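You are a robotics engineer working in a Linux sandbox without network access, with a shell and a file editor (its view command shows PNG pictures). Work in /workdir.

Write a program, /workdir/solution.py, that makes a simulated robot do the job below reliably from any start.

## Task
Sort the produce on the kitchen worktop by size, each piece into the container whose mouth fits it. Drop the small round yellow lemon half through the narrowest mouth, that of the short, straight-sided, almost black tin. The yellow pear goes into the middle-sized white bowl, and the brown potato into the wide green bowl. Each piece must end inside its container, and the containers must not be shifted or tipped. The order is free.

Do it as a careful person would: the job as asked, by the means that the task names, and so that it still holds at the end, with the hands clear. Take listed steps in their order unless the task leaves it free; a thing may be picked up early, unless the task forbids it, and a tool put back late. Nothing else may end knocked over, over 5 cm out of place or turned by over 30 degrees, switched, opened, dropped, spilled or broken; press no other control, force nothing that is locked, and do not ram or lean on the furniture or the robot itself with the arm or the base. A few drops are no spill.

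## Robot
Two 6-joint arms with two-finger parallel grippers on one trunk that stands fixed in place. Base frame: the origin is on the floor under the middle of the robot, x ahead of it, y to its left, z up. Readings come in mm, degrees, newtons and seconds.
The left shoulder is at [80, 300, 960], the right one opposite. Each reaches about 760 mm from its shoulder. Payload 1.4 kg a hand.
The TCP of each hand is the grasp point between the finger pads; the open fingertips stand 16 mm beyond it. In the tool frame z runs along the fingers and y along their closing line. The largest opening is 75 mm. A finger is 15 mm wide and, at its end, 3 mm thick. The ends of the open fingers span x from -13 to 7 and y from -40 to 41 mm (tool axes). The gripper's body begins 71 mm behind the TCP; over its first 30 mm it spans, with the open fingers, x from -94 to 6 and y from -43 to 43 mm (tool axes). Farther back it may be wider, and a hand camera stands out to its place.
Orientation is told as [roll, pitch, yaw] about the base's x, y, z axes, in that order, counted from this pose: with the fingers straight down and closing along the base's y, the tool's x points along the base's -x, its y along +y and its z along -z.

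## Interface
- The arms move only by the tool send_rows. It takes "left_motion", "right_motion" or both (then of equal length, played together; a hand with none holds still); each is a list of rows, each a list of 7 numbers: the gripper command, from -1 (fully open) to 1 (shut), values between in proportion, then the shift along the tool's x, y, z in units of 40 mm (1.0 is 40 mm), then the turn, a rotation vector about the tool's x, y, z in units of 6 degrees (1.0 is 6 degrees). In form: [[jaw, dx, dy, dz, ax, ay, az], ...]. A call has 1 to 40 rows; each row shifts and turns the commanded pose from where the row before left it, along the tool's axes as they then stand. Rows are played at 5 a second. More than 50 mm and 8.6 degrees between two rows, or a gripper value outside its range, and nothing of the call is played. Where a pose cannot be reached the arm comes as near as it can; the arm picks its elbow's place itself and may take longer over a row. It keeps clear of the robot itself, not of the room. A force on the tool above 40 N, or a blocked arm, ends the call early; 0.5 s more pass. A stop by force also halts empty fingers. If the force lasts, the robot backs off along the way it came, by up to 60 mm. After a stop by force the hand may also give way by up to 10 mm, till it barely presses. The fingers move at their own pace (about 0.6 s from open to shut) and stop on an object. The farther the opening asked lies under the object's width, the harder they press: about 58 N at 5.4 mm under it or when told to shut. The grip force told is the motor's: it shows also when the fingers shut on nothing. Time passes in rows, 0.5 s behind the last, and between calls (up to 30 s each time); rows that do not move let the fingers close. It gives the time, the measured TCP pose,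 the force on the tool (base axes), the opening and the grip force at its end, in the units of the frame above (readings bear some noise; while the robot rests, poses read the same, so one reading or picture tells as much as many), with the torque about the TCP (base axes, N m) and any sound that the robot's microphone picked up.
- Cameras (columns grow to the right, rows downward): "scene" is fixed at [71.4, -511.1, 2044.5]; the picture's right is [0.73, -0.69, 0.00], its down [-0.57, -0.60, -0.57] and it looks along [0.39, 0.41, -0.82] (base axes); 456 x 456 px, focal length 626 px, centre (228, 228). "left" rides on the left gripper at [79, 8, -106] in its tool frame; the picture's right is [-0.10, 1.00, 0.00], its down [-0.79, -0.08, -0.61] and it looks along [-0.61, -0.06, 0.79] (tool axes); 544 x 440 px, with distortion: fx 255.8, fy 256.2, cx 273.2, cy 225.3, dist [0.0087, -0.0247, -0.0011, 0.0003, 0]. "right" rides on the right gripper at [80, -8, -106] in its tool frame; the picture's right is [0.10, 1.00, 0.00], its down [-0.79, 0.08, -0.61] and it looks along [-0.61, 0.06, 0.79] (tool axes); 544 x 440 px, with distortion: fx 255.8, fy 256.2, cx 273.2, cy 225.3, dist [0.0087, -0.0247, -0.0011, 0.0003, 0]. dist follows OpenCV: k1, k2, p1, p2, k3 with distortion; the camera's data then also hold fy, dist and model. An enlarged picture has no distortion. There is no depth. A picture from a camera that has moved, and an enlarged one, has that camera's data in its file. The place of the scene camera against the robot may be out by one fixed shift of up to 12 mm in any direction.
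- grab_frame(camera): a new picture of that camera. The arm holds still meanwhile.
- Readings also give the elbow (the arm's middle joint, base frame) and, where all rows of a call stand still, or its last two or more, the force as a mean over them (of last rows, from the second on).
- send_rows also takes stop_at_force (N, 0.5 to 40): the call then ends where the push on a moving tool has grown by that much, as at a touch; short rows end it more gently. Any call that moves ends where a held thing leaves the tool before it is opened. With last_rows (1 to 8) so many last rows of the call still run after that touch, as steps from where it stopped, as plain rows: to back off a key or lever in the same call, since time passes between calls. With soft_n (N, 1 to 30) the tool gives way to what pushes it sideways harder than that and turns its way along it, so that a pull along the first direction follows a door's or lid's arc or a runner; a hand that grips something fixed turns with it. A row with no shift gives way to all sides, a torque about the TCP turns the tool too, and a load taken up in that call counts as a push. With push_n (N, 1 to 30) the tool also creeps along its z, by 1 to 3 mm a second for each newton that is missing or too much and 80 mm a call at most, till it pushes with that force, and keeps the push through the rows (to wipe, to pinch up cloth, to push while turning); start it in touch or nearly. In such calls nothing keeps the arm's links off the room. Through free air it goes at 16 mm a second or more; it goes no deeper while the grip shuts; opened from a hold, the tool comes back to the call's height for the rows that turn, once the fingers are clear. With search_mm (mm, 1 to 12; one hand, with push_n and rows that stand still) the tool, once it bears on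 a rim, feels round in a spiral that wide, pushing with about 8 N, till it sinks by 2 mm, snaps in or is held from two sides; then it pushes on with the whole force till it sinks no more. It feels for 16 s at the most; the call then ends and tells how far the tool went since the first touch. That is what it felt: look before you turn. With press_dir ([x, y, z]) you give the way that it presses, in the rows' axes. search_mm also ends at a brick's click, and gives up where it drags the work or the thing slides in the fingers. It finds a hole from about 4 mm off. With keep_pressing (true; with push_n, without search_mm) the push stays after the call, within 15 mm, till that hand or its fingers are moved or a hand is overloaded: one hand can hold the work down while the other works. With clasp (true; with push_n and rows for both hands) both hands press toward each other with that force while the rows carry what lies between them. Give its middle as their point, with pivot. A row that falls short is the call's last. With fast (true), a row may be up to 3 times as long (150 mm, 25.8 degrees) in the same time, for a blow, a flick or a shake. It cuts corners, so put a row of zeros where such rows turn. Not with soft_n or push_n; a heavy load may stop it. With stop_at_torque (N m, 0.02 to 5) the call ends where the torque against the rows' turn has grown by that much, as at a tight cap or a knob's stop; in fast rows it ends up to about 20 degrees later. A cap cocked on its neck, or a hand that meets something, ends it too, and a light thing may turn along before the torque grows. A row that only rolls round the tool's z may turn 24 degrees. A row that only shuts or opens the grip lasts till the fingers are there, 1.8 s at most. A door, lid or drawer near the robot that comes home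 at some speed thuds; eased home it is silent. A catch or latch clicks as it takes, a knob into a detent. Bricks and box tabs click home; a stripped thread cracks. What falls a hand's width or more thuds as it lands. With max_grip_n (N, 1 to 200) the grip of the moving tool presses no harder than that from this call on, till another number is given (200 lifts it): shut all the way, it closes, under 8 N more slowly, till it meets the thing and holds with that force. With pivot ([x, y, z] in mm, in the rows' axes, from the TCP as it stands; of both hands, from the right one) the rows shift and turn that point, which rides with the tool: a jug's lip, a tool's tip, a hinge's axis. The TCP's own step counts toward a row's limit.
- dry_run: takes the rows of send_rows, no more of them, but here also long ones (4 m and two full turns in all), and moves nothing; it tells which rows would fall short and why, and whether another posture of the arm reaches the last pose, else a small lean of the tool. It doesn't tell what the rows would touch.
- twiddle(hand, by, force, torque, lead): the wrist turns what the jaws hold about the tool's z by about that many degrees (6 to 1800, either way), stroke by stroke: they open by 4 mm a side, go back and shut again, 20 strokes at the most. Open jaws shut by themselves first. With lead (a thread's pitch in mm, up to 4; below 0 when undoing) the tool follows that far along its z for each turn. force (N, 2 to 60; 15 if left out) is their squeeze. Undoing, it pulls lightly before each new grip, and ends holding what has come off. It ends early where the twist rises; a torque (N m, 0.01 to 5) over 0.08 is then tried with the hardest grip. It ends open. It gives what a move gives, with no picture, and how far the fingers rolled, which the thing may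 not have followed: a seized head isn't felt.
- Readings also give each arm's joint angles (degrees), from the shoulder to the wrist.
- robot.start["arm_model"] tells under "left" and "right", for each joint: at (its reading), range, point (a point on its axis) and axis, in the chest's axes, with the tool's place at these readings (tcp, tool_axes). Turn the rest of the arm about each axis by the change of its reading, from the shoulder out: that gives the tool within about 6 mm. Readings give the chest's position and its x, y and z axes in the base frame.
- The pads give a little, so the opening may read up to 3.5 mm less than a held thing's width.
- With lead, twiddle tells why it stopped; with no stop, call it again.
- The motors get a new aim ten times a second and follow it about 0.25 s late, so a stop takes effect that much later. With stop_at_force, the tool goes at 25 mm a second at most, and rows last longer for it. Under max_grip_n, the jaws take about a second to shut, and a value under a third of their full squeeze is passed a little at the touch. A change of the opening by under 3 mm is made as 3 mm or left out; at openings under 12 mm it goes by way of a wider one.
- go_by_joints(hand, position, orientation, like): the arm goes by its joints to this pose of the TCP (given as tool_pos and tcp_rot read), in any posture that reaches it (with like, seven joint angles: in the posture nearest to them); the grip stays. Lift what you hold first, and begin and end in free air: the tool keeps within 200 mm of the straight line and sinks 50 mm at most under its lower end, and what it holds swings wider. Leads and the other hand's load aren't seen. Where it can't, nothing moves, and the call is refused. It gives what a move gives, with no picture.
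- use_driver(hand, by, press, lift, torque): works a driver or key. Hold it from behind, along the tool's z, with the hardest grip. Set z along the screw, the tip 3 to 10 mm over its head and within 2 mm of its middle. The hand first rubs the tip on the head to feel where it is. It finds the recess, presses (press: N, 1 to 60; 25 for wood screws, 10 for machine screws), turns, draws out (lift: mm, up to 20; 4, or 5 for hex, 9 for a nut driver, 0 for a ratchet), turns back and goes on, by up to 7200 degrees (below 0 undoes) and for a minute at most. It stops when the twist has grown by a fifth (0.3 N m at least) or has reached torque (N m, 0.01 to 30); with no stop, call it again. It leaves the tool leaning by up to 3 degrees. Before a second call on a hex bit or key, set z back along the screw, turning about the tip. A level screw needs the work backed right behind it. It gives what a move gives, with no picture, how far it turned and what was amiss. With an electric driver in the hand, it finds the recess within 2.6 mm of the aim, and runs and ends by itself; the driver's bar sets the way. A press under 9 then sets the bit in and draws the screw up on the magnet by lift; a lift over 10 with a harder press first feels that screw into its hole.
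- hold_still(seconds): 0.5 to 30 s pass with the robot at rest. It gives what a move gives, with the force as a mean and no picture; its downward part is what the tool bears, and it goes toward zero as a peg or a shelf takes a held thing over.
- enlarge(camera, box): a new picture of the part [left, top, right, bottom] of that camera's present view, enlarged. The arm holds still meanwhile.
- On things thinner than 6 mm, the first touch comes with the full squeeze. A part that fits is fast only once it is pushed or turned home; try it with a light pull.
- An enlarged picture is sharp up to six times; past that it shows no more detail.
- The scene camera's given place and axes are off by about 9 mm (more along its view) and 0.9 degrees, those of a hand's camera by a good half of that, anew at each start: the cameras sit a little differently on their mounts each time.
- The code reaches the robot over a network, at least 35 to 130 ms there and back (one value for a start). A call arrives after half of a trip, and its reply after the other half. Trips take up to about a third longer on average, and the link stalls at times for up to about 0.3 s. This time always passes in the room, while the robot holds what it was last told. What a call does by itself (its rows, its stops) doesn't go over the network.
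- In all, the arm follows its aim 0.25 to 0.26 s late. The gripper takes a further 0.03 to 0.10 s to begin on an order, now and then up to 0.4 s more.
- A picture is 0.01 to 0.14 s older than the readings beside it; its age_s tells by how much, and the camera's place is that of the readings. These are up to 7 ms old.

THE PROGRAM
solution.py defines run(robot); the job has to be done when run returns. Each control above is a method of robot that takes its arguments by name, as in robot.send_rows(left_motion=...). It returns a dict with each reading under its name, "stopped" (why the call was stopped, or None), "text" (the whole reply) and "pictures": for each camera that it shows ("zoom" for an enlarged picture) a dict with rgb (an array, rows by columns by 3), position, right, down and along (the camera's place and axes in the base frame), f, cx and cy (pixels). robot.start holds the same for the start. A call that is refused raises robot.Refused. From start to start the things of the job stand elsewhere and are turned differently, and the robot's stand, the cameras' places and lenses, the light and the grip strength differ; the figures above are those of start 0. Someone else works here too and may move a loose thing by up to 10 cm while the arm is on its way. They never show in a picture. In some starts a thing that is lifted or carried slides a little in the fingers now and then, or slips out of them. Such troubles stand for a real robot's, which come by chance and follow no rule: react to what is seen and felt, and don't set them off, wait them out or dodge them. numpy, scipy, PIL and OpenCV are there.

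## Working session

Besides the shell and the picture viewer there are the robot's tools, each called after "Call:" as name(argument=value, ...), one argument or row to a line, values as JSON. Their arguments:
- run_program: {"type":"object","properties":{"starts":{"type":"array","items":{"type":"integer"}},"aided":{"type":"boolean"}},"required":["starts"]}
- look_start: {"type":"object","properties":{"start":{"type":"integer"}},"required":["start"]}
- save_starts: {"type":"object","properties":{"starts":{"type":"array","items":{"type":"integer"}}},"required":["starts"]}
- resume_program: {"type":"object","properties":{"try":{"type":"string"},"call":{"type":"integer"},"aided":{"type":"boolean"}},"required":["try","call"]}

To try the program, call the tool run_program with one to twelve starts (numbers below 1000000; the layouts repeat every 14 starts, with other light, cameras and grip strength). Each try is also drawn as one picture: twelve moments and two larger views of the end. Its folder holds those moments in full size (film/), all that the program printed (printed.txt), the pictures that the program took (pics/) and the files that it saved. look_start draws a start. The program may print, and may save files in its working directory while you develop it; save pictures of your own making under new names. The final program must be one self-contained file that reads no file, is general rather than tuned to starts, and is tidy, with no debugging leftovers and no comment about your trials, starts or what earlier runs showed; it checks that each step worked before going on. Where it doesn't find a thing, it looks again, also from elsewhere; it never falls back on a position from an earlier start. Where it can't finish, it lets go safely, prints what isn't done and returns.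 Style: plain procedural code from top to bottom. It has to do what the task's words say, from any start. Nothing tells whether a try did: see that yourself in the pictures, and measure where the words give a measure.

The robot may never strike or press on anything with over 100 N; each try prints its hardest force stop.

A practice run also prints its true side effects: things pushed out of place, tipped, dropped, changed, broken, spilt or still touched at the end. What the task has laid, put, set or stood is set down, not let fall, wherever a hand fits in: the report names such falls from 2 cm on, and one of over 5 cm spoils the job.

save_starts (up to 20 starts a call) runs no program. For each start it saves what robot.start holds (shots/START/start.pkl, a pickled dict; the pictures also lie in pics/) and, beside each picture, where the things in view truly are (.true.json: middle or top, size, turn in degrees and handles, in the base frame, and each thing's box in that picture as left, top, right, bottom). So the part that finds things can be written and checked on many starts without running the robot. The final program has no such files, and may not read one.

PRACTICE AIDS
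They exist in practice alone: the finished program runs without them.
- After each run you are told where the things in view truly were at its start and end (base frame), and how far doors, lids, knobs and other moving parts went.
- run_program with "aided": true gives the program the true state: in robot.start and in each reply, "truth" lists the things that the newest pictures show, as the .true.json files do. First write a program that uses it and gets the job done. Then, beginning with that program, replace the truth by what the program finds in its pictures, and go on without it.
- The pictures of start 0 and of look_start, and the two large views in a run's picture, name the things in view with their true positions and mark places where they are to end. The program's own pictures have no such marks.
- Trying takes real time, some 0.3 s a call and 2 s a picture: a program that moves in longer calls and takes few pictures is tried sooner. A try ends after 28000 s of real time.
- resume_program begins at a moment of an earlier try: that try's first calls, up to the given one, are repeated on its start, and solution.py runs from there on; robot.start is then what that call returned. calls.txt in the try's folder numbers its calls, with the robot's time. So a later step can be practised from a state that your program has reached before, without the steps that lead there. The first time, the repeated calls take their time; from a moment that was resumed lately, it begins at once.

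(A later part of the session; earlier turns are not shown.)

Call:
save_starts(
  starts=[20,21,22,23,24,25,26,27,28,29,30,31,32,33,34,35,36,37,38,39],
)

```text
shots/20: start.pkl, pics/000_scene.true.json, pics/000_right.true.json, pics/000_left.true.json
shots/21: start.pkl, pics/000_scene.true.json, pics/000_right.true.json, pics/000_left.true.json
shots/22: start.pkl, pics/000_scene.true.json, pics/000_right.true.json, pics/000_left.true.json
shots/23: start.pkl, pics/000_scene.true.json, pics/000_right.true.json, pics/000_left.true.json
shots/24: start.pkl, pics/000_scene.true.json, pics/000_right.true.json, pics/000_left.true.json
shots/25: start.pkl, pics/000_scene.true.json, pics/000_right.true.json, pics/000_left.true.json
shots/26: start.pkl, pics/000_scene.true.json, pics/000_right.true.json, pics/000_left.true.json
shots/27: start.pkl, pics/000_scene.true.json, pics/000_right.true.json, pics/000_left.true.json
shots/28: start.pkl, pics/000_scene.true.json, pics/000_right.true.json, pics/000_left.true.json
shots/29: start.pkl, pics/000_scene.true.json, pics/000_right.true.json, pics/000_left.true.json
shots/30: start.pkl, pics/000_scene.true.json, pics/000_right.true.json, pics/000_left.true.json
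shots/31: start.pkl, pics/000_scene.true.json, pics/000_right.true.json, pics/000_left.true.json
shots/32: start.pkl, pics/000_scene.true.json, pics/000_right.true.json, pics/000_left.true.json
shots/33: start.pkl, pics/000_scene.true.json, pics/000_right.true.json, pics/000_left.true.json
shots/34: start.pkl, pics/000_scene.true.json, pics/000_right.true.json, pics/000_left.true.json
shots/35: start.pkl, pics/000_scene.true.json, pics/000_right.true.json, pics/000_left.true.json
shots/36: start.pkl, pics/000_scene.true.json, pics/000_right.true.json, pics/000_left.true.json
shots/37: start.pkl, pics/000_scene.true.json, pics/000_right.true.json, pics/000_left.true.json
shots/38: start.pkl, pics/000_scene.true.json, pics/000_right.true.json, pics/000_left.true.json
shots/39: start.pkl, pics/000_scene.true.json, pics/000_right.true.json, pics/000_left.true.json
```

Call:
save_starts(
  starts=[40,41,42,43,44,45,46,47,48,49,50,51,52,53,54,55,56,57,58,59],
)

```text
shots/40: start.pkl, pics/000_scene.true.json, pics/000_right.true.json, pics/000_left.true.json
shots/41: start.pkl, pics/000_scene.true.json, pics/000_right.true.json, pics/000_left.true.json
shots/42: start.pkl, pics/000_scene.true.json, pics/000_right.true.json, pics/000_left.true.json
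shots/43: start.pkl, pics/000_scene.true.json, pics/000_right.true.json, pics/000_left.true.json
shots/44: start.pkl, pics/000_scene.true.json, pics/000_right.true.json, pics/000_left.true.json
shots/45: start.pkl, pics/000_scene.true.json, pics/000_right.true.json, pics/000_left.true.json
shots/46: start.pkl, pics/000_scene.true.json, pics/000_right.true.json, pics/000_left.true.json
shots/47: start.pkl, pics/000_scene.true.json, pics/000_right.true.json, pics/000_left.true.json
shots/48: start.pkl, pics/000_scene.true.json, pics/000_right.true.json, pics/000_left.true.json
shots/49: start.pkl, pics/000_scene.true.json, pics/000_right.true.json, pics/000_left.true.json
shots/50: start.pkl, pics/000_scene.true.json, pics/000_right.true.json, pics/000_left.true.json
shots/51: start.pkl, pics/000_scene.true.json, pics/000_right.true.json, pics/000_left.true.json
shots/52: start.pkl, pics/000_scene.true.json, pics/000_right.true.json, pics/000_left.true.json
shots/53: start.pkl, pics/000_scene.true.json, pics/000_right.true.json, pics/000_left.true.json
shots/54: start.pkl, pics/000_scene.true.json, pics/000_right.true.json, pics/000_left.true.json
shots/55: start.pkl, pics/000_scene.true.json, pics/000_right.true.json, pics/000_left.true.json
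shots/56: start.pkl, pics/000_scene.true.json, pics/000_right.true.json, pics/000_left.true.json
shots/57: start.pkl, pics/000_scene.true.json, pics/000_right.true.json, pics/000_left.true.json
shots/58: start.pkl, pics/000_scene.true.json, pics/000_right.true.json, pics/000_left.true.json
shots/59: start.pkl, pics/000_scene.true.json, pics/000_right.true.json, pics/000_left.true.json
```

View /workdir/runs/002_start1/pics/000_scene.png

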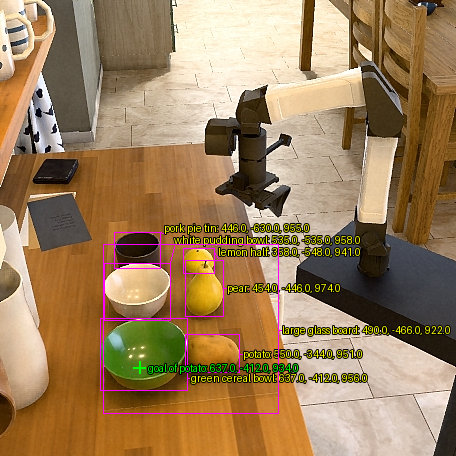

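View /workdir/runs/002_start1/pics/000_right.png

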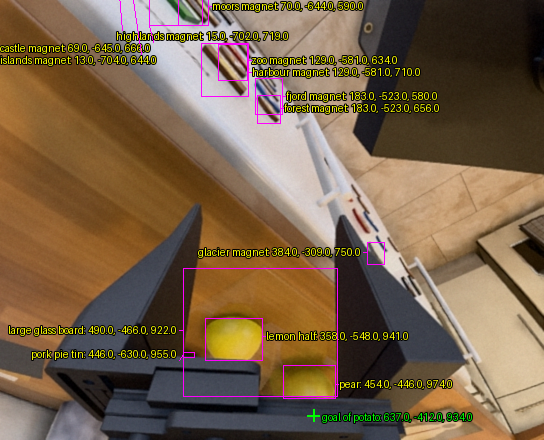

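```bash
cd /workdir; cat > dev/common.py <<'E'
import pickle,json,numpy as np
KEY={'pear':'pear','white pudding bowl':'white','potato':'potato','green cereal bowl':'green','lemon half':'lemon','pork pie tin':'tin'}
def load(i):
    s=pickle.load(open(f'/workdir/shots/{i}/start.pkl','rb'))
    T={}
    for c in ('left','right','scene'):
        for t in json.load(open(f'/workdir/shots/{i}/pics/000_{c}.true.json'))['things']:
            if 'magnet' in t['name']: continue
            T[KEY.get(t['name'],t['name'])]=t
    return s,T
E
python3 -c "
import sys; sys.path.insert(0,'dev')
from common import *
oth=set()
for i in range(60):
    s,T=load(i)
    oth|=set(T)
    p=np.array(T['pear']['centre']); a=np.radians(T['pear']['yaw']); R=np.array([[np.cos(a),np.sin(a)],[-np.sin(a),np.cos(a)]])
    rel=' '.join('%s(%d,%d)'%(k[:2],*(R@(np.array(T[k]['centre'])-p)[:2])) if k in T else k+'?' for k in ['potato','lemon','green','white','tin'])
    print(i,i%14,T['pear']['centre'][:2],T['pear']['foot_top_z'][0],T['pear']['yaw'],T['potato']['yaw'],rel,'L',np.round(s['left_tool_pos'],-1).astype(int),'R',np.round(s['right_tool_pos'],-1).astype(int))
print(oth)
"
```

```text
0 0 [604.0, -17.0] 914.0 3.0 3.0 po(0,140) le(0,-140) gr(109,149) wh(120,-10) ti(119,-140) L [400 300 890] R [ 400 -300  880]
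1 1 [454.0, -446.0] 925.0 -43.0 -43.0 po(0,140) le(0,-140) gr(110,149) wh(119,-9) ti(119,-140) L [400 300 880] R [ 160 -530  980]
2 2 [604.0, 36.0] 920.0 3.0 3.0 po(0,139) le(0,-140) gr(109,149) wh(119,-11) ti(118,-140) L [400 300 890] R [ 400 -300  880]
3 3 [622.0, -85.0] 919.0 -5.0 -5.0 po(-1,139) le(1,-140) gr(109,150) wh(120,-9) ti(120,-140) L [400 300 890] R [ 400 -300  880]
4 4 [615.0, 15.0] 914.0 6.0 6.0 po(0,139) le(1,-139) gr(109,151) wh(120,-8) ti(122,-138) L [400 300 890] R [ 400 -300  890]
5 5 [615.0, -26.0] 912.0 -4.0 -4.0 po(0,140) le(0,-140) gr(108,150) wh(119,-9) ti(120,-138) L [400 300 890] R [ 400 -300  880]
6 6 [627.0, -9.0] 910.0 0.0 0.0 po(-1,140) le(1,-140) gr(109,150) wh(120,-10) ti(121,-140) L [390 300 890] R [ 400 -300  880]
7 7 [422.0, -463.0] 915.0 -47.0 -47.0 po(0,140) le(0,-140) gr(110,149) wh(119,-10) ti(118,-140) L [400 300 890] R [ 160 -540  990]
8 8 [630.0, -52.0] 914.0 -7.0 -7.0 po(0,140) le(1,-139) gr(109,150) wh(120,-9) ti(120,-139) L [400 300 890] R [ 400 -300  880]
9 9 [449.0, -448.0] 914.0 -47.0 -47.0 po(0,140) le(0,-140) gr(109,149) wh(119,-9) ti(119,-140) L [400 300 890] R [ 160 -540  980]
10 10 [487.0, -386.0] 922.0 -41.0 -41.0 po(0,139) le(0,-139) gr(109,150) wh(123,5) ti(121,-139) L [400 300 890] R [ 160 -530  980]
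11 11 [493.0, -388.0] 919.0 -38.0 -38.0 po(0,139) le(0,-140) gr(110,149) wh(119,-10) ti(119,-140) L [400 300 890] R [ 160 -530  980]
12 12 [613.0, -9.0] 915.0 2.0 2.0 po(-1,140) le(1,-140) gr(109,150) wh(119,-9) ti(121,-139) L [400 300 890] R [ 400 -300  890]
13 13 [457.0, -441.0] 920.0 -44.0 -44.0 po(-1,139) le(0,-140) gr(108,150) wh(120,-9) ti(120,-139) L [400 300 880] R [ 160 -540  980]
14 0 [604.0, -17.0] 916.0 3.0 3.0 po(0,140) le(0,-140) gr(109,149) wh(120,-10) ti(119,-140) L [400 300 890] R [ 400 -300  880]
15 1 [454.0, -446.0] 921.0 -43.0 -43.0 po(0,140) le(0,-140) gr(110,149) wh(119,-9) ti(119,-140) L [400 300 880] R [ 160 -540  980]
16 2 [604.0, 36.0] 914.0 3.0 3.0 po(0,139) le(0,-140) gr(109,149) wh(119,-11) ti(118,-140) L [400 300 890] R [ 400 -300  880]
17 3 [622.0, -85.0] 923.0 -5.0 -5.0 po(-1,139) le(1,-140) gr(109,150) wh(120,-9) ti(120,-140) L [400 300 890] R [ 400 -300  880]
18 4 [615.0, 15.0] 915.0 6.0 6.0 po(0,139) le(1,-139) gr(109,151) wh(120,-8) ti(122,-138) L [400 300 890] R [ 400 -300  880]
19 5 [453.0, 417.0] 916.0 41.0 41.0 po(0,139) le(0,-141) gr(109,150) wh(119,-10) ti(121,-139) L [160 530 980] R [ 400 -300  880]
20 6 [627.0, -9.0] 923.0 0.0 0.0 po(-1,140) le(1,-140) gr(109,150) wh(120,-10) ti(121,-140) L [390 300 890] R [ 400 -300  880]
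21 7 [422.0, -463.0] 916.0 -47.0 -47.0 po(0,140) le(0,-140) gr(110,149) wh(119,-10) ti(118,-140) L [400 300 890] R [ 160 -540  980]
22 8 [630.0, -52.0] 918.0 -7.0 -7.0 po(0,140) le(1,-139) gr(109,150) wh(120,-9) ti(120,-139) L [400 300 890] R [ 400 -300  890]
23 9 [634.0, 1.0] 925.0 -2.0 -2.0 po(0,140) le(0,-140) gr(109,149) wh(119,-10) ti(119,-139) L [400 300 890] R [ 400 -300  880]
24 10 [618.0, 71.0] 908.0 4.0 4.0 po(-1,140) le(0,-139) gr(108,150) wh(122,5) ti(120,-138) L [400 300 890] R [ 400 -300  880]
25 11 [493.0, -388.0] 910.0 -38.0 -38.0 po(0,139) le(0,-140) gr(110,149) wh(119,-10) ti(119,-140) L [400 300 890] R [ 160 -540  980]
26 12 [613.0, -9.0] 908.0 2.0 2.0 po(-1,140) le(1,-140) gr(109,150) wh(119,-9) ti(121,-139) L [400 300 890] R [ 400 -300  880]
27 13 [457.0, -441.0] 907.0 -44.0 -44.0 po(-1,139) le(0,-140) gr(108,150) wh(120,-9) ti(120,-139) L [400 300 880] R [ 160 -540  980]
28 0 [604.0, -17.0] 925.0 3.0 3.0 po(0,140) le(0,-140) gr(109,149) wh(120,-10) ti(119,-140) L [310 300 880] R [ 400 -300  880]
29 1 [454.0, -446.0] 924.0 -43.0 -43.0 po(0,140) le(0,-140) gr(110,149) wh(119,-9) ti(119,-140) L [400 300 880] R [ 160 -530  980]
30 2 [604.0, 36.0] 912.0 3.0 3.0 po(0,139) le(0,-140) gr(109,149) wh(119,-11) ti(118,-140) L [400 300 890] R [ 400 -300  880]
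31 3 [622.0, -85.0] 912.0 -5.0 -5.0 po(-1,139) le(1,-140) gr(109,150) wh(120,-9) ti(120,-140) L [400 300 890] R [ 400 -300  880]
32 4 [615.0, 15.0] 908.0 6.0 6.0 po(0,139) le(1,-139) gr(109,151) wh(120,-8) ti(122,-138) L [400 300 880] R [ 400 -300  880]
33 5 [615.0, -26.0] 909.0 -4.0 -4.0 po(0,140) le(0,-140) gr(108,150) wh(119,-9) ti(120,-138) L [400 300 880] R [ 400 -300  880]
34 6 [437.0, -450.0] 918.0 -45.0 -45.0 po(0,139) le(0,-140) gr(109,150) wh(120,-9) ti(120,-140) L [390 300 890] R [ 160 -530  980]
35 7 [422.0, -463.0] 920.0 -47.0 -47.0 po(0,140) le(0,-140) gr(110,149) wh(119,-10) ti(118,-140) L [400 300 880] R [ 160 -530  980]
36 8 [630.0, -52.0] 920.0 -7.0 -7.0 po(0,140) le(1,-139) gr(109,150) wh(120,-9) ti(120,-139) L [400 300 890] R [ 400 -300  880]
37 9 [449.0, -448.0] 906.0 -47.0 -47.0 po(0,140) le(0,-140) gr(109,149) wh(119,-9) ti(119,-140) L [400 300 880] R [ 160 -540  980]
38 10 [487.0, -386.0] 920.0 -41.0 -41.0 po(0,139) le(0,-139) gr(109,150) wh(123,5) ti(121,-139) L [400 300 890] R [ 160 -530  980]
39 11 [623.0, 74.0] 907.0 7.0 7.0 po(0,140) le(0,-140) gr(110,149) wh(119,-10) ti(119,-140) L [400 300 880] R [ 400 -300  880]
40 12 [617.0, -109.0] 924.0 2.0 2.0 po(-1,140) le(1,-140) gr(109,150) wh(119,-9) ti(121,-139) L [400 300 880] R [ 400 -300  880]
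41 13 [457.0, -441.0] 911.0 -44.0 -44.0 po(-1,139) le(0,-140) gr(108,150) wh(120,-9) ti(120,-139) L [400 300 880] R [ 160 -540  980]
42 0 [604.0, -17.0] 914.0 3.0 3.0 po(0,140) le(0,-140) gr(109,149) wh(120,-10) ti(119,-140) L [400 300 890] R [ 400 -300  880]
43 1 [454.0, -446.0] 907.0 -43.0 -43.0 po(0,140) le(0,-140) gr(110,149) wh(119,-9) ti(119,-140) L [400 300 890] R [ 160 -540  980]
44 2 [604.0, 36.0] 905.0 3.0 3.0 po(0,139) le(0,-140) gr(109,149) wh(119,-11) ti(118,-140) L [400 300 890] R [ 400 -300  890]
45 3 [622.0, -85.0] 907.0 -5.0 -5.0 po(-1,139) le(1,-140) gr(109,150) wh(120,-9) ti(120,-140) L [400 300 880] R [ 400 -300  880]
46 4 [615.0, 15.0] 922.0 6.0 6.0 po(0,139) le(1,-139) gr(109,151) wh(120,-8) ti(122,-138) L [310 300 880] R [ 400 -300  880]
47 5 [615.0, -26.0] 910.0 -4.0 -4.0 po(0,140) le(0,-140) gr(108,150) wh(119,-9) ti(120,-138) L [400 300 880] R [ 400 -300  880]
48 6 [437.0, -450.0] 916.0 -45.0 -45.0 po(0,139) le(0,-140) gr(109,150) wh(120,-9) ti(120,-140) L [390 300 890] R [ 160 -540  980]
49 7 [422.0, -463.0] 920.0 -47.0 -47.0 po(0,140) le(0,-140) gr(110,149) wh(119,-10) ti(118,-140) L [400 300 890] R [ 160 -530  980]
50 8 [630.0, -52.0] 909.0 -7.0 -7.0 po(0,140) le(1,-139) gr(109,150) wh(120,-9) ti(120,-139) L [400 300 880] R [ 400 -300  880]
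51 9 [634.0, 1.0] 919.0 -2.0 -2.0 po(0,140) le(0,-140) gr(109,149) wh(119,-10) ti(119,-139) L [400 300 890] R [ 400 -300  880]
52 10 [618.0, 71.0] 908.0 4.0 4.0 po(-1,140) le(0,-139) gr(108,150) wh(122,5) ti(120,-138) L [400 300 890] R [ 400 -300  880]
53 11 [623.0, 74.0] 908.0 7.0 7.0 po(0,140) le(0,-140) gr(110,149) wh(119,-10) ti(119,-140) L [400 300 890] R [ 400 -300  880]
54 12 [613.0, -9.0] 915.0 2.0 2.0 po(-1,140) le(1,-140) gr(109,150) wh(119,-9) ti(121,-139) L [400 300 890] R [ 400 -300  890]
55 13 [457.0, -441.0] 923.0 -44.0 -44.0 po(-1,139) le(0,-140) gr(108,150) wh(120,-9) ti(120,-139) L [400 300 880] R [ 160 -530  980]
56 0 [604.0, -17.0] 906.0 3.0 3.0 po(0,140) le(0,-140) gr(109,149) wh(120,-10) ti(119,-140) L [400 300 890] R [ 400 -300  890]
57 1 [454.0, -446.0] 910.0 -43.0 -43.0 po(0,140) le(0,-140) gr(110,149) wh(119,-9) ti(119,-140) L [400 300 890] R [ 160 -540  980]
58 2 [604.0, 36.0] 909.0 3.0 3.0 po(0,139) le(0,-140) gr(109,149) wh(119,-11) ti(118,-140) L [400 300 890] R [ 400 -300  880]
59 3 [622.0, -85.0] 914.0 -5.0 -5.0 po(-1,139) le(1,-140) gr(109,150) wh(120,-9) ti(120,-140) L [400 300 880] R [ 400 -300  880]
{'green', 'small glass board', 'potato', 'white', 'grey envelope', 'large glass board', 'tin', 'pear', 'lemon'}
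```

```bash
cd /workdir; cat > solution.py <<'E'
import numpy as np, pickle
from scipy.spatial.transform import Rotation as Rot
R0=np.diag([-1.,1,-1])
def rmat(rpy): return Rot.from_euler('xyz',rpy,degrees=True).as_matrix()@R0
def rows_to(p,R,p1,R1,jaw,step=30,ang=6):
    rv=Rot.from_matrix(R.T@R1).as_rotvec()
    n=int(max(1,np.ceil(np.linalg.norm(p1-p)/step),np.ceil(np.degrees(np.linalg.norm(rv))/ang)))
    out=[]
    for i in range(n):
        Ri=R@Rot.from_rotvec(rv*i/n).as_matrix()
        out.append([jaw,*(Ri.T@(p1-p)/n/40).tolist(),*(np.degrees(rv)/n/6).tolist()])
    return out
def run(robot):
    log=[]
    s=robot.start
    cmd={h:(np.array(s[h+'_tool_pos']),rmat(s[h+'_tcp_rot'])) for h in('left','right')}
    def show(tag,r,h):
        print(tag,r['t'],np.round(cmd[h][0],1),r[h+'_tool_pos'],r[h+'_tcp_rot'],r[h+'_force'],r[h+'_joint angles'],r['stopped'],list(r.get('pictures',{})))
    def go(h,p,rpy,jaw=-1):
        p=np.array(p,float);R=rmat(rpy)
        r=robot.send_rows(**{h+'_motion':rows_to(*cmd[h],p,R,jaw)})
        cmd[h]=(p,R); show('go',r,h); log.append(('go',h,p,R,r)); return r
    r=robot.dry_run(right_motion=[[-1,0,0,-1,0,0,0]]); print({k:v for k,v in r.items() if k!='truth'})
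    r=robot.dry_run(right_motion=[[-1,0,0,-5,0,0,0],[-1,-8,0,0,0,0,0]]); print({k:v for k,v in r.items() if k!='truth'})
    r=robot.enlarge(camera='scene',box=[20,100,170,250]); log.append(('zoom',r))
    print({k:(v if k!='rgb' else v.shape) for k,v in r['pictures']['zoom'].items()}, list(r))
    r=go('right',[380,-300,1080],[0,0,0]); print(r['text'][:1500])
    for i in range(2): go('right',[380,-300,1080],[0,0,0])
    go('left',[380,300,1080],[0,0,0])
    r=robot.enlarge(camera='scene',box=[180,120,380,320]); log.append(('zoom',r))
    for p,o in [([500,-180,1120],[0,-15,15]),([520,-120,1100],[0,-30,25]),([560,-180,1030],[0,-35,15]),([580,-165,980],[0,-35,15]),([520,-180,1100],[0,-45,15])]:
        go('right',p,o)
        r=robot.grab_frame(camera='right'); log.append(('right',r))
    r=robot.enlarge(camera='scene',box=[200,200,400,400]); log.append(('zoom',r))
    for p,o in [([500,180,1120],[0,-15,-15]),([540,140,1030],[0,-30,-15]),([550,130,985],[0,-35,0])]:
        go('left',p,o)
        r=robot.grab_frame(camera='left'); log.append(('left',r))
    r=robot.enlarge(camera='left',box=[136,110,408,330]); log.append(('zoom',r))
    print({k:(v if k!='rgb' else v.shape) for k,v in r['pictures']['zoom'].items()})
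    pickle.dump((s,log),open('log.pkl','wb'))
E
```

```text
(no output)
```

Call:
run_program(
  starts=[0],
  aided=true,
)

```text
start 0: the program ran to its end; ended at 18 s after 26 calls; force stops 2, the hardest at 40 N; side effects: none; picture: runs/005_start0/film.png
truly, at the start (base frame, mm): pear middle [604.0, -17.0, 963.0], turned 3.0 degrees; white pudding bowl middle [725.0, -21.0, 947.0], turned 3.0 degrees; potato middle [597.0, 123.0, 940.0], turned 3.0 degrees; green cereal bowl middle [706.0, 138.0, 944.0], turned 3.0 degrees; lemon half middle [612.0, -157.0, 930.0], turned 3.0 degrees; pork pie tin middle [731.0, -151.0, 944.0], turned 3.0 degrees; desert magnet middle [447.0, 213.0, 709.0], turned -87.0 degrees; harbour magnet middle [476.0, -345.0, 699.0], turned -87.0 degrees; forest magnet middle [472.0, -266.0, 645.0], turned -87.0 degrees; vineyard magnet middle [440.0, 342.0, 636.0], turned -87.0 degrees; zoo magnet middle [476.0, -344.0, 623.0], turned -87.0 degrees; castle magnet middle [481.0, -433.0, 655.0], turned -87.0 degrees; highlands magnet middle [485.0, -511.0, 708.0], turned -87.0 degrees; small glass board middle [618.0, 484.0, 911.0], turned 3.0 degrees; safari magnet middle [450.0, 151.0, 614.0], turned -87.0 degrees; glacier magnet middle [457.0, 27.0, 739.0], turned -87.0 degrees
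truly, at the end (base frame, mm): pear middle [604.0, -17.0, 963.0], turned 3.0 degrees; white pudding bowl middle [725.0, -21.0, 947.0], turned 3.0 degrees; potato middle [597.0, 123.0, 940.0], turned 3.0 degrees; green cereal bowl middle [706.0, 138.0, 944.0], turned 3.0 degrees; lemon half middle [612.0, -157.0, 930.0], turned 3.0 degrees; pork pie tin middle [731.0, -151.0, 944.0], turned 3.0 degrees; desert magnet middle [447.0, 213.0, 709.0], turned -87.0 degrees; glacier magnet middle [457.0, 27.0, 739.0], turned -87.0 degrees; vineyard magnet middle [440.0, 342.0, 636.0], turned -87.0 degrees; safari magnet middle [450.0, 151.0, 614.0], turned -87.0 degrees; small glass board middle [618.0, 484.0, 911.0], turned 3.0 degrees; harbour magnet middle [476.0, -345.0, 699.0], turned -87.0 degrees; large glass board middle [644.0, -5.0, 911.0], turned 3.0 degrees; reef magnet middle [456.0, 37.0, 644.0], turned -87.0 degrees; forest magnet middle [472.0, -266.0, 645.0], turned -87.0 degrees; river magnet middle [438.0, 380.0, 541.0], turned -87.0 degrees
width: 75.0
right_finger_force: 0.0
right_joint angles: [-0.2, 23.2, 0.0, 69.8, 87.6, 90.3, -0.2]
right_elbow: [184.1, -299.9, 1203.0]
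right hand out of reach, approached as far as the arm can: row 5 (row 5: joint 4 at its end (1 is at the shoulder); short by 9.0 mm and 0.0 degrees)
right joints allow a turn about the tool's z of: [120.0, -120.0]
chest position: [0.1, -0.1, 960.0]
chest axes: [[1.0, 0.0, 0.0], [0.0, 1.0, 0.0], [0.0, 0.0, 1.0]]
go 3.0 [ 380. -300. 1080.] [385.4, -302.0, 1010.0] [-0.3, 0.5, 0.1] [-1.2, 0.7, -1.2] [-0.1, 23.2, 0.0, 69.8, 87.5, 90.3, -0.2] None []
go 3.8 [ 380. -300. 1080.] [385.4, -302.0, 1010.0] [-0.3, 0.5, 0.1] [-0.7, -0.4, -2.3] [-0.1, 23.2, 0.0, 69.8, 87.5, 90.3, -0.2] None []
go 5.5 [ 380.  300. 1080.] [384.7, 299.5, 1010.0] [0.3, 0.6, -0.3] [0.3, 0.5, -0.7] [0.2, 23.1, 0.0, 70.0, 87.6, 90.3, -0.1] None []
go 6.7 [ 500. -180. 1120.] [409.4, -277.3, 1024.0] [-0.1, -4.6, 3.4] [-3.4, -1.4, -2.3] [3.7, 25.0, 0.0, 63.1, 87.2, 90.1, 0.3] None []
go 8.4 [ 520. -120. 1100.] [439.2, -222.1, 993.0] [1.8, -18.3, 12.0] [1.4, 0.3, 0.1] [10.8, 18.2, 0.0, 80.1, 63.5, 87.8, -1.2] None []
go 10.0 [ 560. -180. 1030.] [452.3, -285.0, 921.4] [0.2, -23.7, 3.6] [6.3, 1.3, 0.9] [2.0, 15.4, 0.0, 101.0, 39.8, 89.1, -1.5] None []
go 11.4 [ 580. -165.  980.] [463.5, -280.7, 886.8] [0.3, -24.6, 3.4] [-0.7, -0.1, -0.5] [2.6, 19.1, 0.0, 104.5, 31.7, 89.3, -0.8] stopped in row 2 (right hand): the force on the tool passed its limit at 40 N (the readings are from after the stop); the commanded pose is now the measured one []
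go 13.2 [ 520. -180. 1100.] [425.2, -282.4, 1010.2] [0.1, -34.2, 3.5] [0.3, 0.4, -3.7] [2.6, -1.1, 0.0, 102.6, 44.3, 89.4, -0.7] None []
go 14.6 [ 500.  180. 1120.] [408.5, 273.8, 1018.1] [0.1, -3.3, -3.5] [-7.2, 0.4, -3.5] [4.3, 26.0, 0.0, 63.3, 87.5, 90.2, 0.7] None []
go 16.2 [ 540.  140. 1030.] [438.8, 243.4, 915.9] [-0.2, -17.2, -3.8] [1.4, -0.4, 0.5] [8.5, 19.2, 0.0, 96.2, 47.4, 91.2, 4.5] None []
go 17.6 [550. 130. 985.] [438.3, 240.3, 894.5] [1.5, -19.6, 2.5] [-0.8, 0.2, -1.0] [10.1, 18.7, 0.0, 102.1, 40.3, 95.6, 11.9] stopped in row 3 (left hand): the force on the tool passed its limit at 40 N (the readings are from after the stop); the commanded pose is now the measured one []
{'position': array([327.2, 240.8, 968.4]), 'right': array([0.0392, 0.9976, 0.0564]), 'down': array([ 0.5397, -0.0687,  0.839 ]), 'along': array([ 0.8409, -0.0025, -0.5411]), 'f': 510.6, 'cx': 274.5, 'cy': 230.9, 'age_s': 0.018, 'rgb': (442, 544, 3)}
```

```bash
cd /workdir; ls runs/005_start0 runs/005_start0/pics; head -c 3500 runs/005_start0/printed.txt; head -5 runs/005_start0/calls.txt | cut -c1-300
```

```text
runs/005_start0:
calls.txt
film
film.png
log.pkl
pics
printed.txt
solution.py

runs/005_start0/pics:
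000_left.json
000_left.png
000_right.json
000_right.png
000_scene.json
000_scene.png
003_zoom.json
003_zoom.png
009_zoom.json
009_zoom.png
011_right.json
011_right.png
013_right.json
013_right.png
015_right.json
015_right.png
018_right.json
018_right.png
020_right.json
020_right.png
021_zoom.json
021_zoom.png
023_left.json
023_left.png
025_left.json
025_left.png
028_left.json
028_left.png
029_zoom.json
029_zoom.png
{'stopped': None, 'text': 'every row is in reach', 'every row is in reach': '', 'pictures': {}}
{'stopped': None, 'text': 'right hand would fall short: row 1, 2 (row 1: joint 4 at its end (1 is at the shoulder); short by 74.0 mm and 0.0 degrees; no clear posture reaches the last pose from here)', 'right hand would fall short': 'row 1, 2 (row 1: joint 4 at its end (1 is at the shoulder); short by 74.0 mm and 0.0 degrees; no clear posture reaches the last pose from here)', 'pictures': {}}
{'position': array([  71.4, -511.1, 2044.5]), 'right': array([ 0.7262, -0.6875,  0.    ]), 'down': array([-0.5672, -0.5991, -0.5652]), 'along': array([ 0.3886,  0.4104, -0.825 ]), 'f': 1904.3, 'cx': 632.3, 'cy': 389.1, 'age_s': 0.065, 'rgb': (456, 456, 3)} ['stopped', 'text', '3.04 times; it has an f, cx and cy of its own', 'truth', 'pictures']
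go 2.1 [ 380. -300. 1080.] [385.2, -302.2, 1009.9] [-0.3, 0.6, 0.1] [-4.9, 0.0, -3.9] [-0.2, 23.2, 0.0, 69.8, 87.6, 90.3, -0.2] None []
t: 2.1
left_tool_pos: [397.2, 299.5, 885.6]
left_tcp_rot: [0.4, -0.1, -0.5]
left_force: [0.5, -0.2, -0.2]
left_wrist_torque: [0.02, 0.0, 0.0]
left_gripper_width: 75.0
left_finger_force: 0.1
left_joint angles: [0.3, 26.7, 0.0, 93.2, 60.0, 90.3, -0.2]
left_elbow: [198.9, 298.9, 1196.0]
right_tool_pos: [385.2, -302.2, 1009.9]
right_tcp_rot: [-0.3, 0.6, 0.1]
right_force: [-4.9, 0.0, -3.9]
right_wrist_torque: [0.02, -0.04, 0.01]
right_gripper_width: 75.0
right_finger_force: 0.0
right_joint angles: [-0.2, 23.2, 0.0, 69.8, 87.6, 90.3, -0.2]
right_elbow: [184.1, -299.9, 1203.0]
right hand out of reach, approached as far as the arm can: row 5 (row 5: joint 4 at its end (1 is at the shoulder); short by 9.0 mm and 0.0 degrees)
right joints allow a turn about the tool's z of: [120.0, -120.0]
chest position: [0.1, -0.1, 960.0]
chest axes: [[1.0, 0.0, 0.0], [0.0, 1.0, 0.0], [0.0, 0.0, 1.0]]
go 3.0 [ 380. -300. 1080.] [385.4, -302.0, 1010.0] [-0.3, 0.5, 0.1] [-1.2, 0.7, -1.2] [-0.1, 23.2, 0.0, 69.8, 87.5, 90.3, -0.2] None []
go 3.8 [ 380. -300. 1080.] [385.4, -302.0, 1010.0] [-0.3, 0.5, 0.1] [-0.7, -0.4, -2.3] [-0.1, 23.2, 0.0, 69.8, 87.5, 90.3, -0.2] None []
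go 5.5 [ 380.  300. 1080.] [384.7, 299.5, 1010.0] [0.3, 0.6, -0.3] [0.3, 0.5, -0.7] [0.2, 23.1, 0.0, 70.0, 87.6, 90.3, -0.1] None []
go 6.7 [ 500. -180. 1120.] [409.4, -277.3, 1024.0] [-0.1, -4.6, 3.4] [-3.4, -1.4, -2.3] [3.7, 25.0, 0.0, 63.1, 87.2, 90.1, 0.3] None []
go 8.4 [ 520. -120. 1100.] [439.2, -222.1, 993.0] [1.8, -18.3, 12.0] [1.4, 0.3, 0.1] [10.8, 18.2, 0.0, 80.1, 63.5, 87.8, -1.2] None []
go 10.0 [ 560. -180. 1030.] [452.3, -285.0, 921.4] [0.2, -23.7, 3.6] [6.3, 1.3, 0.9] [2.0, 15.4, 0.0, 101.0, 39.8, 89.1, -1.5] None []
go 11.4 [ 580. -165.  980.] [463.5, -280.7, 886.8] [0.3, -24.6, 3.4] [-0.7, -0.1, -0.5] [2.6, 19.1, 0.0, 104.5, 31.7, 89.3, -0.8] stopped in row 2 (right hand): the force on the tool passed its limit at 40 N (the readings are from after the stop); the commanded pose is now the measured one []
go 13.2 [ 520. -180. 1100.] [425.2, -282.4, 1010.2] [0.1, -34.2, 3.5] [0.3, 0.4, -3.7] [2.6, -1.1, 0.0, 102.6, 44.3, 89.4, -0.7] None []
go 14.6 [ 500.  180. 1120.] [408.5, 273.8, 1018.1] [0.1, -3.3, -3.5] [-7.2, 0.4, -3.5] [4.3, 26.0, 0.0, 63.3, 87.5, 90.2, 0.7] None []
go 16.2 [ 540.  140. 1030.] [438.8, 243.4, 915.9] [-0.2, -17.2, -3.8] [1.4, -0.4, 0.5] [8.5, 19.2, 0.0, 96.2, 47.4, 91.2, 4.5] None []
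go 17.6 [550. 130. 985.] [438.3, 240.3, 894.5] [1.5, -19.6, 2.5] [-0.8, 0.2, -1.0] [10.1, 18.7, 0.0, 102.1, 40.3, 95.6, 111 0.1 s dry_run
2 0.3 s dry_run
3 0.4 s enlarge
4 2.1 s send_rows
5 3.0 s send_rows
```

View /workdir/runs/005_start0/film.png

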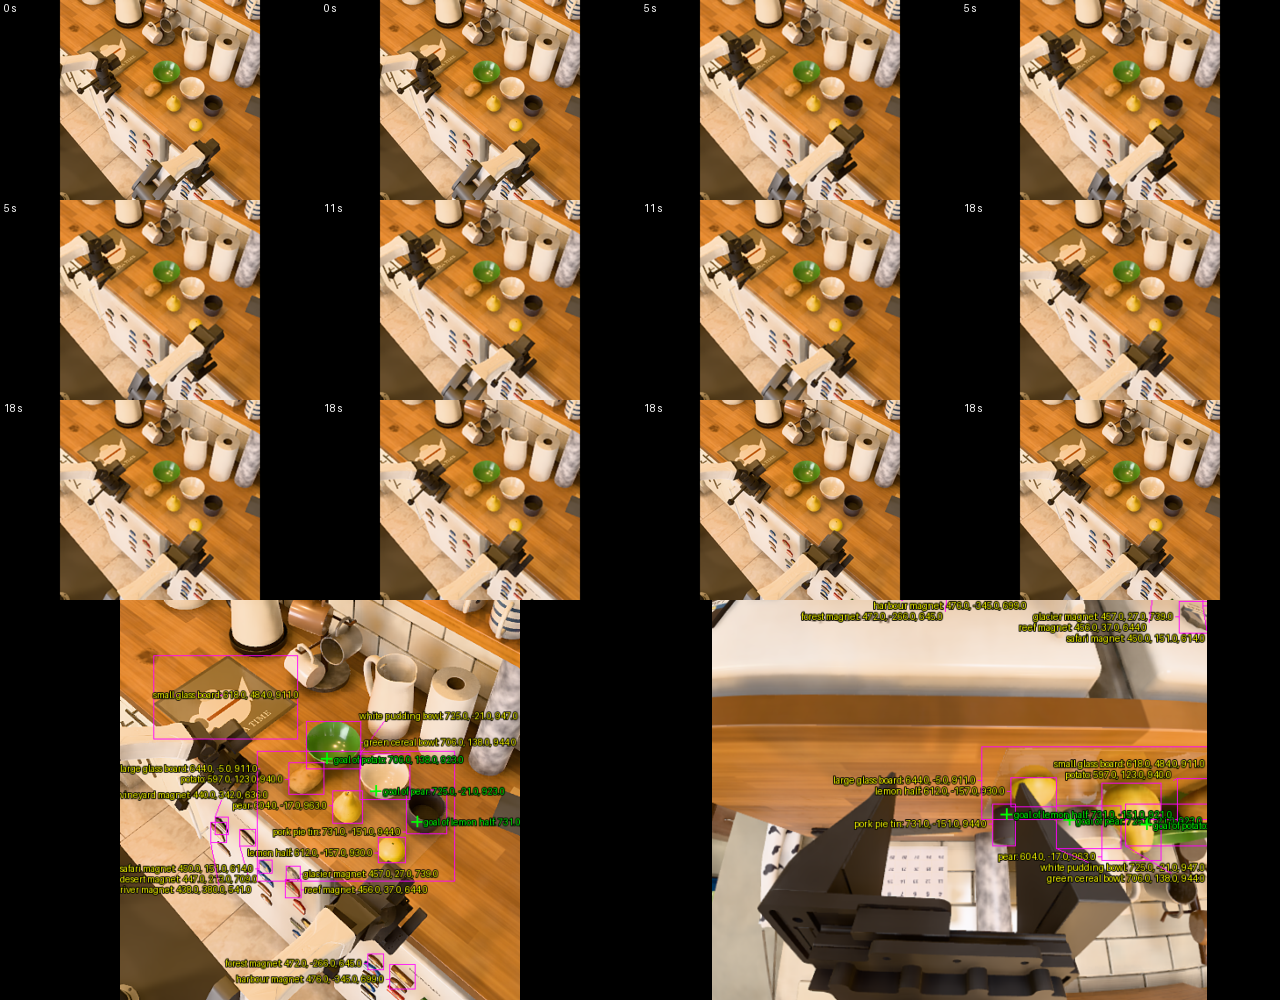

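```bash
cd /workdir; cat > dev/mont.py <<'E'
import sys,numpy as np
from PIL import Image
def mont(ims,cols,out,scale=1):
    ims=[np.asarray(Image.open(i).convert('RGB')) if isinstance(i,str) else i for i in ims]
    h=max(i.shape[0] for i in ims); w=max(i.shape[1] for i in ims)
    rows=-(-len(ims)//cols)
    M=np.zeros((rows*h,cols*w,3),np.uint8)
    for k,i in enumerate(ims): M[k//cols*h:k//cols*h+i.shape[0],k%cols*w:k%cols*w+i.shape[1]]=i
    im=Image.fromarray(M)
    if scale!=1: im=im.resize((int(im.width*scale),int(im.height*scale)),Image.LANCZOS)
    im.save(out)
if __name__=='__main__': mont(sys.argv[3:],int(sys.argv[2]),sys.argv[1])
E
python3 dev/mont.py dev/v.png 3 runs/005_start0/pics/{003,009,021}_zoom.png
```

```text
(no output)
```

View /workdir/dev/v.png

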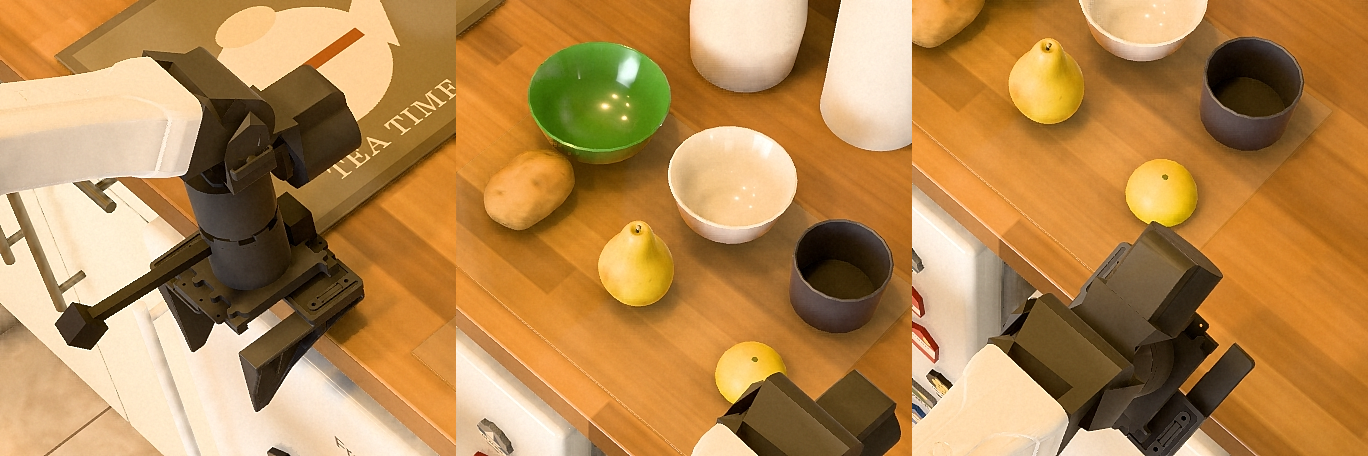

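```bash
cd /workdir; cat > dev/kin.py <<'E'
import numpy as np
from scipy.spatial.transform import Rotation as Rot
R0=np.diag([-1.,1,-1])
def rmat(rpy): return Rot.from_euler('xyz',rpy,degrees=True).as_matrix()@R0
def rv(v): return Rot.from_rotvec(v).as_matrix()
def fk(m,q,frames=False):
    R=np.eye(3);t=np.zeros(3);P=[];A=[]
    for j in range(7):
        a=np.array(m['axis'][j]);p=np.array(m['point'][j])
        P.append(R@p+t+[0,0,960]);A.append(R@a)
        Rj=rv(a*np.radians(q[j]-m['at'][j]))
        t=t+R@(p-Rj@p);R=R@Rj
    p=R@np.array(m['tcp'])+t+[0,0,960]; Rt=R@np.array(m['tool_axes']).T
    return (p,Rt,np.array(P),np.array(A)) if frames else (p,Rt)
def ik(m,p,R,q0):
    q=np.array(q0,float); rg=np.array(m['range'])
    for i in range(60):
        p0,Rc,P,A=fk(m,q,True)
        e=np.r_[p-p0,200*Rot.from_matrix(R@Rc.T).as_rotvec()]
        if np.abs(e).max()<.02: return q
        J=np.vstack([np.cross(A,p0-P).T,200*A.T])
        dq=np.degrees(J.T@np.linalg.solve(J@J.T+25*np.eye(6),e))
        q=np.clip(q+dq*min(1,20/np.abs(dq).max()),rg[:,0],rg[:,1]); q[3]=max(q[3],16)
    return None
def orient(az,tilt,roll=0,lean=0):
    return Rot.from_euler('ZYXZ',[az,-tilt,lean,roll],degrees=True).as_matrix()@R0
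E
python3 -c "
import sys; sys.path.insert(0,'dev')
from common import *; from kin import *
s,log=pickle.load(open('runs/005_start0/log.pkl','rb'))
for l in log:
    if l[0]=='go':
        h=l[1];r=l[-1]; p,R=fk(s['arm_model'][h],r[h+'_joint angles'])
        print(h,np.round(p-r[h+'_tool_pos'],1),np.round(Rot.from_matrix(R.T@rmat(r[h+'_tcp_rot'])).as_rotvec(degrees=True),2))
    elif l[0] in('left','right'): 
        print(list(l[1])); c=l[1]['pictures'][h]; R=rmat(r[h+'_tcp_rot']); print('   cam',np.round(R.T@(c['position']-r[h+'_tool_pos']),1),np.round(R.T@c['along'],3))
print(log[-2][1]['truth'][0] if isinstance(log[-2][1]['truth'],list) else str(log[-2][1]['truth'])[:600])
for i in (0,1,19):
  s,T=load(i)
  for h in ('left','right'):
    m=s['arm_model'][h]; p,R,P,A=fk(m,[0,0,0,90,90,90,0],True); print(np.round(P,1).tolist(),np.round(p,1))
"
```

```text
right [ 0.1 -0.  -0. ] [ 0.   -0.01 -0.11]
right [ 0.3  0.3 -0.2] [ 0.   -0.01 -0.01]
right [ 0.3  0.3 -0.2] [ 0.   -0.01 -0.01]
left [-0.2  0.3 -0.2] [ 0.   -0.1  -0.01]
right [ 0.2 -0.2  0.2] [ 0.02  0.09 -0.01]
['stopped', 'text', 'taken', 'truth', 'pictures']
   cam [  80.1   -8.5 -106.2] [-0.609  0.06   0.791]
right [-0.3 -0.1 -0.2] [ 0.02 -0.07  0.05]
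['stopped', 'text', 'taken', 'truth', 'pictures']
   cam [  80.    -8.7 -106.1] [-0.609  0.06   0.791]
right [0.4 0.1 0.3] [0.05 0.11 0.03]
['stopped', 'text', 'taken', 'truth', 'pictures']
   cam [  80.5   -8.6 -105.9] [-0.609  0.059  0.791]
right [0.1 0.4 0.3] [0.07 0.1  0.07]
['stopped', 'text', 'taken', 'truth', 'pictures']
   cam [  80.2   -8.5 -106.1] [-0.609  0.06   0.791]
right [0.  0.1 0.2] [-0.01 -0.   -0.05]
['stopped', 'text', 'taken', 'truth', 'pictures']
   cam [  80.3   -8.7 -106.2] [-0.609  0.059  0.791]
left [-0.   0.  -0.2] [ 0.06 -0.1  -0.11]
['stopped', 'text', 'taken', 'truth', 'pictures']
   cam [  79.7    8.5 -106.7] [-0.608 -0.06   0.791]
left [-0.  0.  0.] [0.01 0.04 0.  ]
['stopped', 'text', 'taken', 'truth', 'pictures']
   cam [  79.9    8.1 -106.6] [-0.609 -0.06   0.791]
left [-0.1 -0.4  0.3] [-0.07  0.03 -0.02]
['stopped', 'text', 'taken', 'truth', 'pictures']
   cam [  79.8    8.1 -106.7] [-0.61 -0.06  0.79]
{'name': 'pear', 'centre': [604.0, -17.0, 963.0], 'size': [70.0, 69.0, 99.0], 'yaw': 3.0, 'tilt': 0, 'foot_top_z': [914.0, 1013.0]}
[[60.0, 300.0, 919.1], [80.0, 300.0, 960.0], [80.0, 300.0, 960.0], [80.0, 300.0, 1224.0], [325.0, 300.0, 1284.0], [364.6, 299.9, 1210.0], [325.0, 300.0, 1174.7]] [ 281.   300.  1043.7]
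[[60.0, -300.0, 919.1], [80.0, -300.0, 960.0], [80.0, -300.0, 960.0], [80.0, -300.0, 1224.0], [325.0, -300.0, 1284.0], [364.5, -300.0, 1210.0], [324.9, -300.0, 1174.7]] [ 281.  -300.1 1043.7]
[[60.0, 300.0, 919.1], [80.0, 300.0, 960.0], [80.0, 300.0, 960.0], [80.0, 300.0, 1223.9], [325.0, 300.0, 1284.0], [364.5, 300.1, 1210.0], [325.0, 300.0, 1174.7]] [ 281.   300.  1043.7]
[[60.0, -300.0, 919.1], [80.0, -299.9, 960.0], [80.0, -299.9, 960.0], [80.0, -300.0, 1224.0], [325.0, -300.0, 1284.0], [364.5, -300.0, 1210.0], [325.0, -300.0, 1174.7]] [ 280.9 -300.  1043.7]
[[60.0, 300.0, 919.1], [80.0, 299.9, 960.0], [80.0, 299.9, 960.0], [80.0, 299.9, 1224.0], [325.0, 300.0, 1284.0], [364.5, 300.0, 1210.0], [325.0, 300.0, 1174.7]] [ 281.   300.1 1043.6]
[[60.0, -300.0, 919.1], [80.0, -300.0, 960.0], [80.0, -300.0, 960.0], [80.0, -300.0, 1224.0], [325.0, -300.0, 1284.0], [364.5, -300.0, 1209.9], [325.0, -300.1, 1174.7]] [ 280.9 -300.  1043.7]
```

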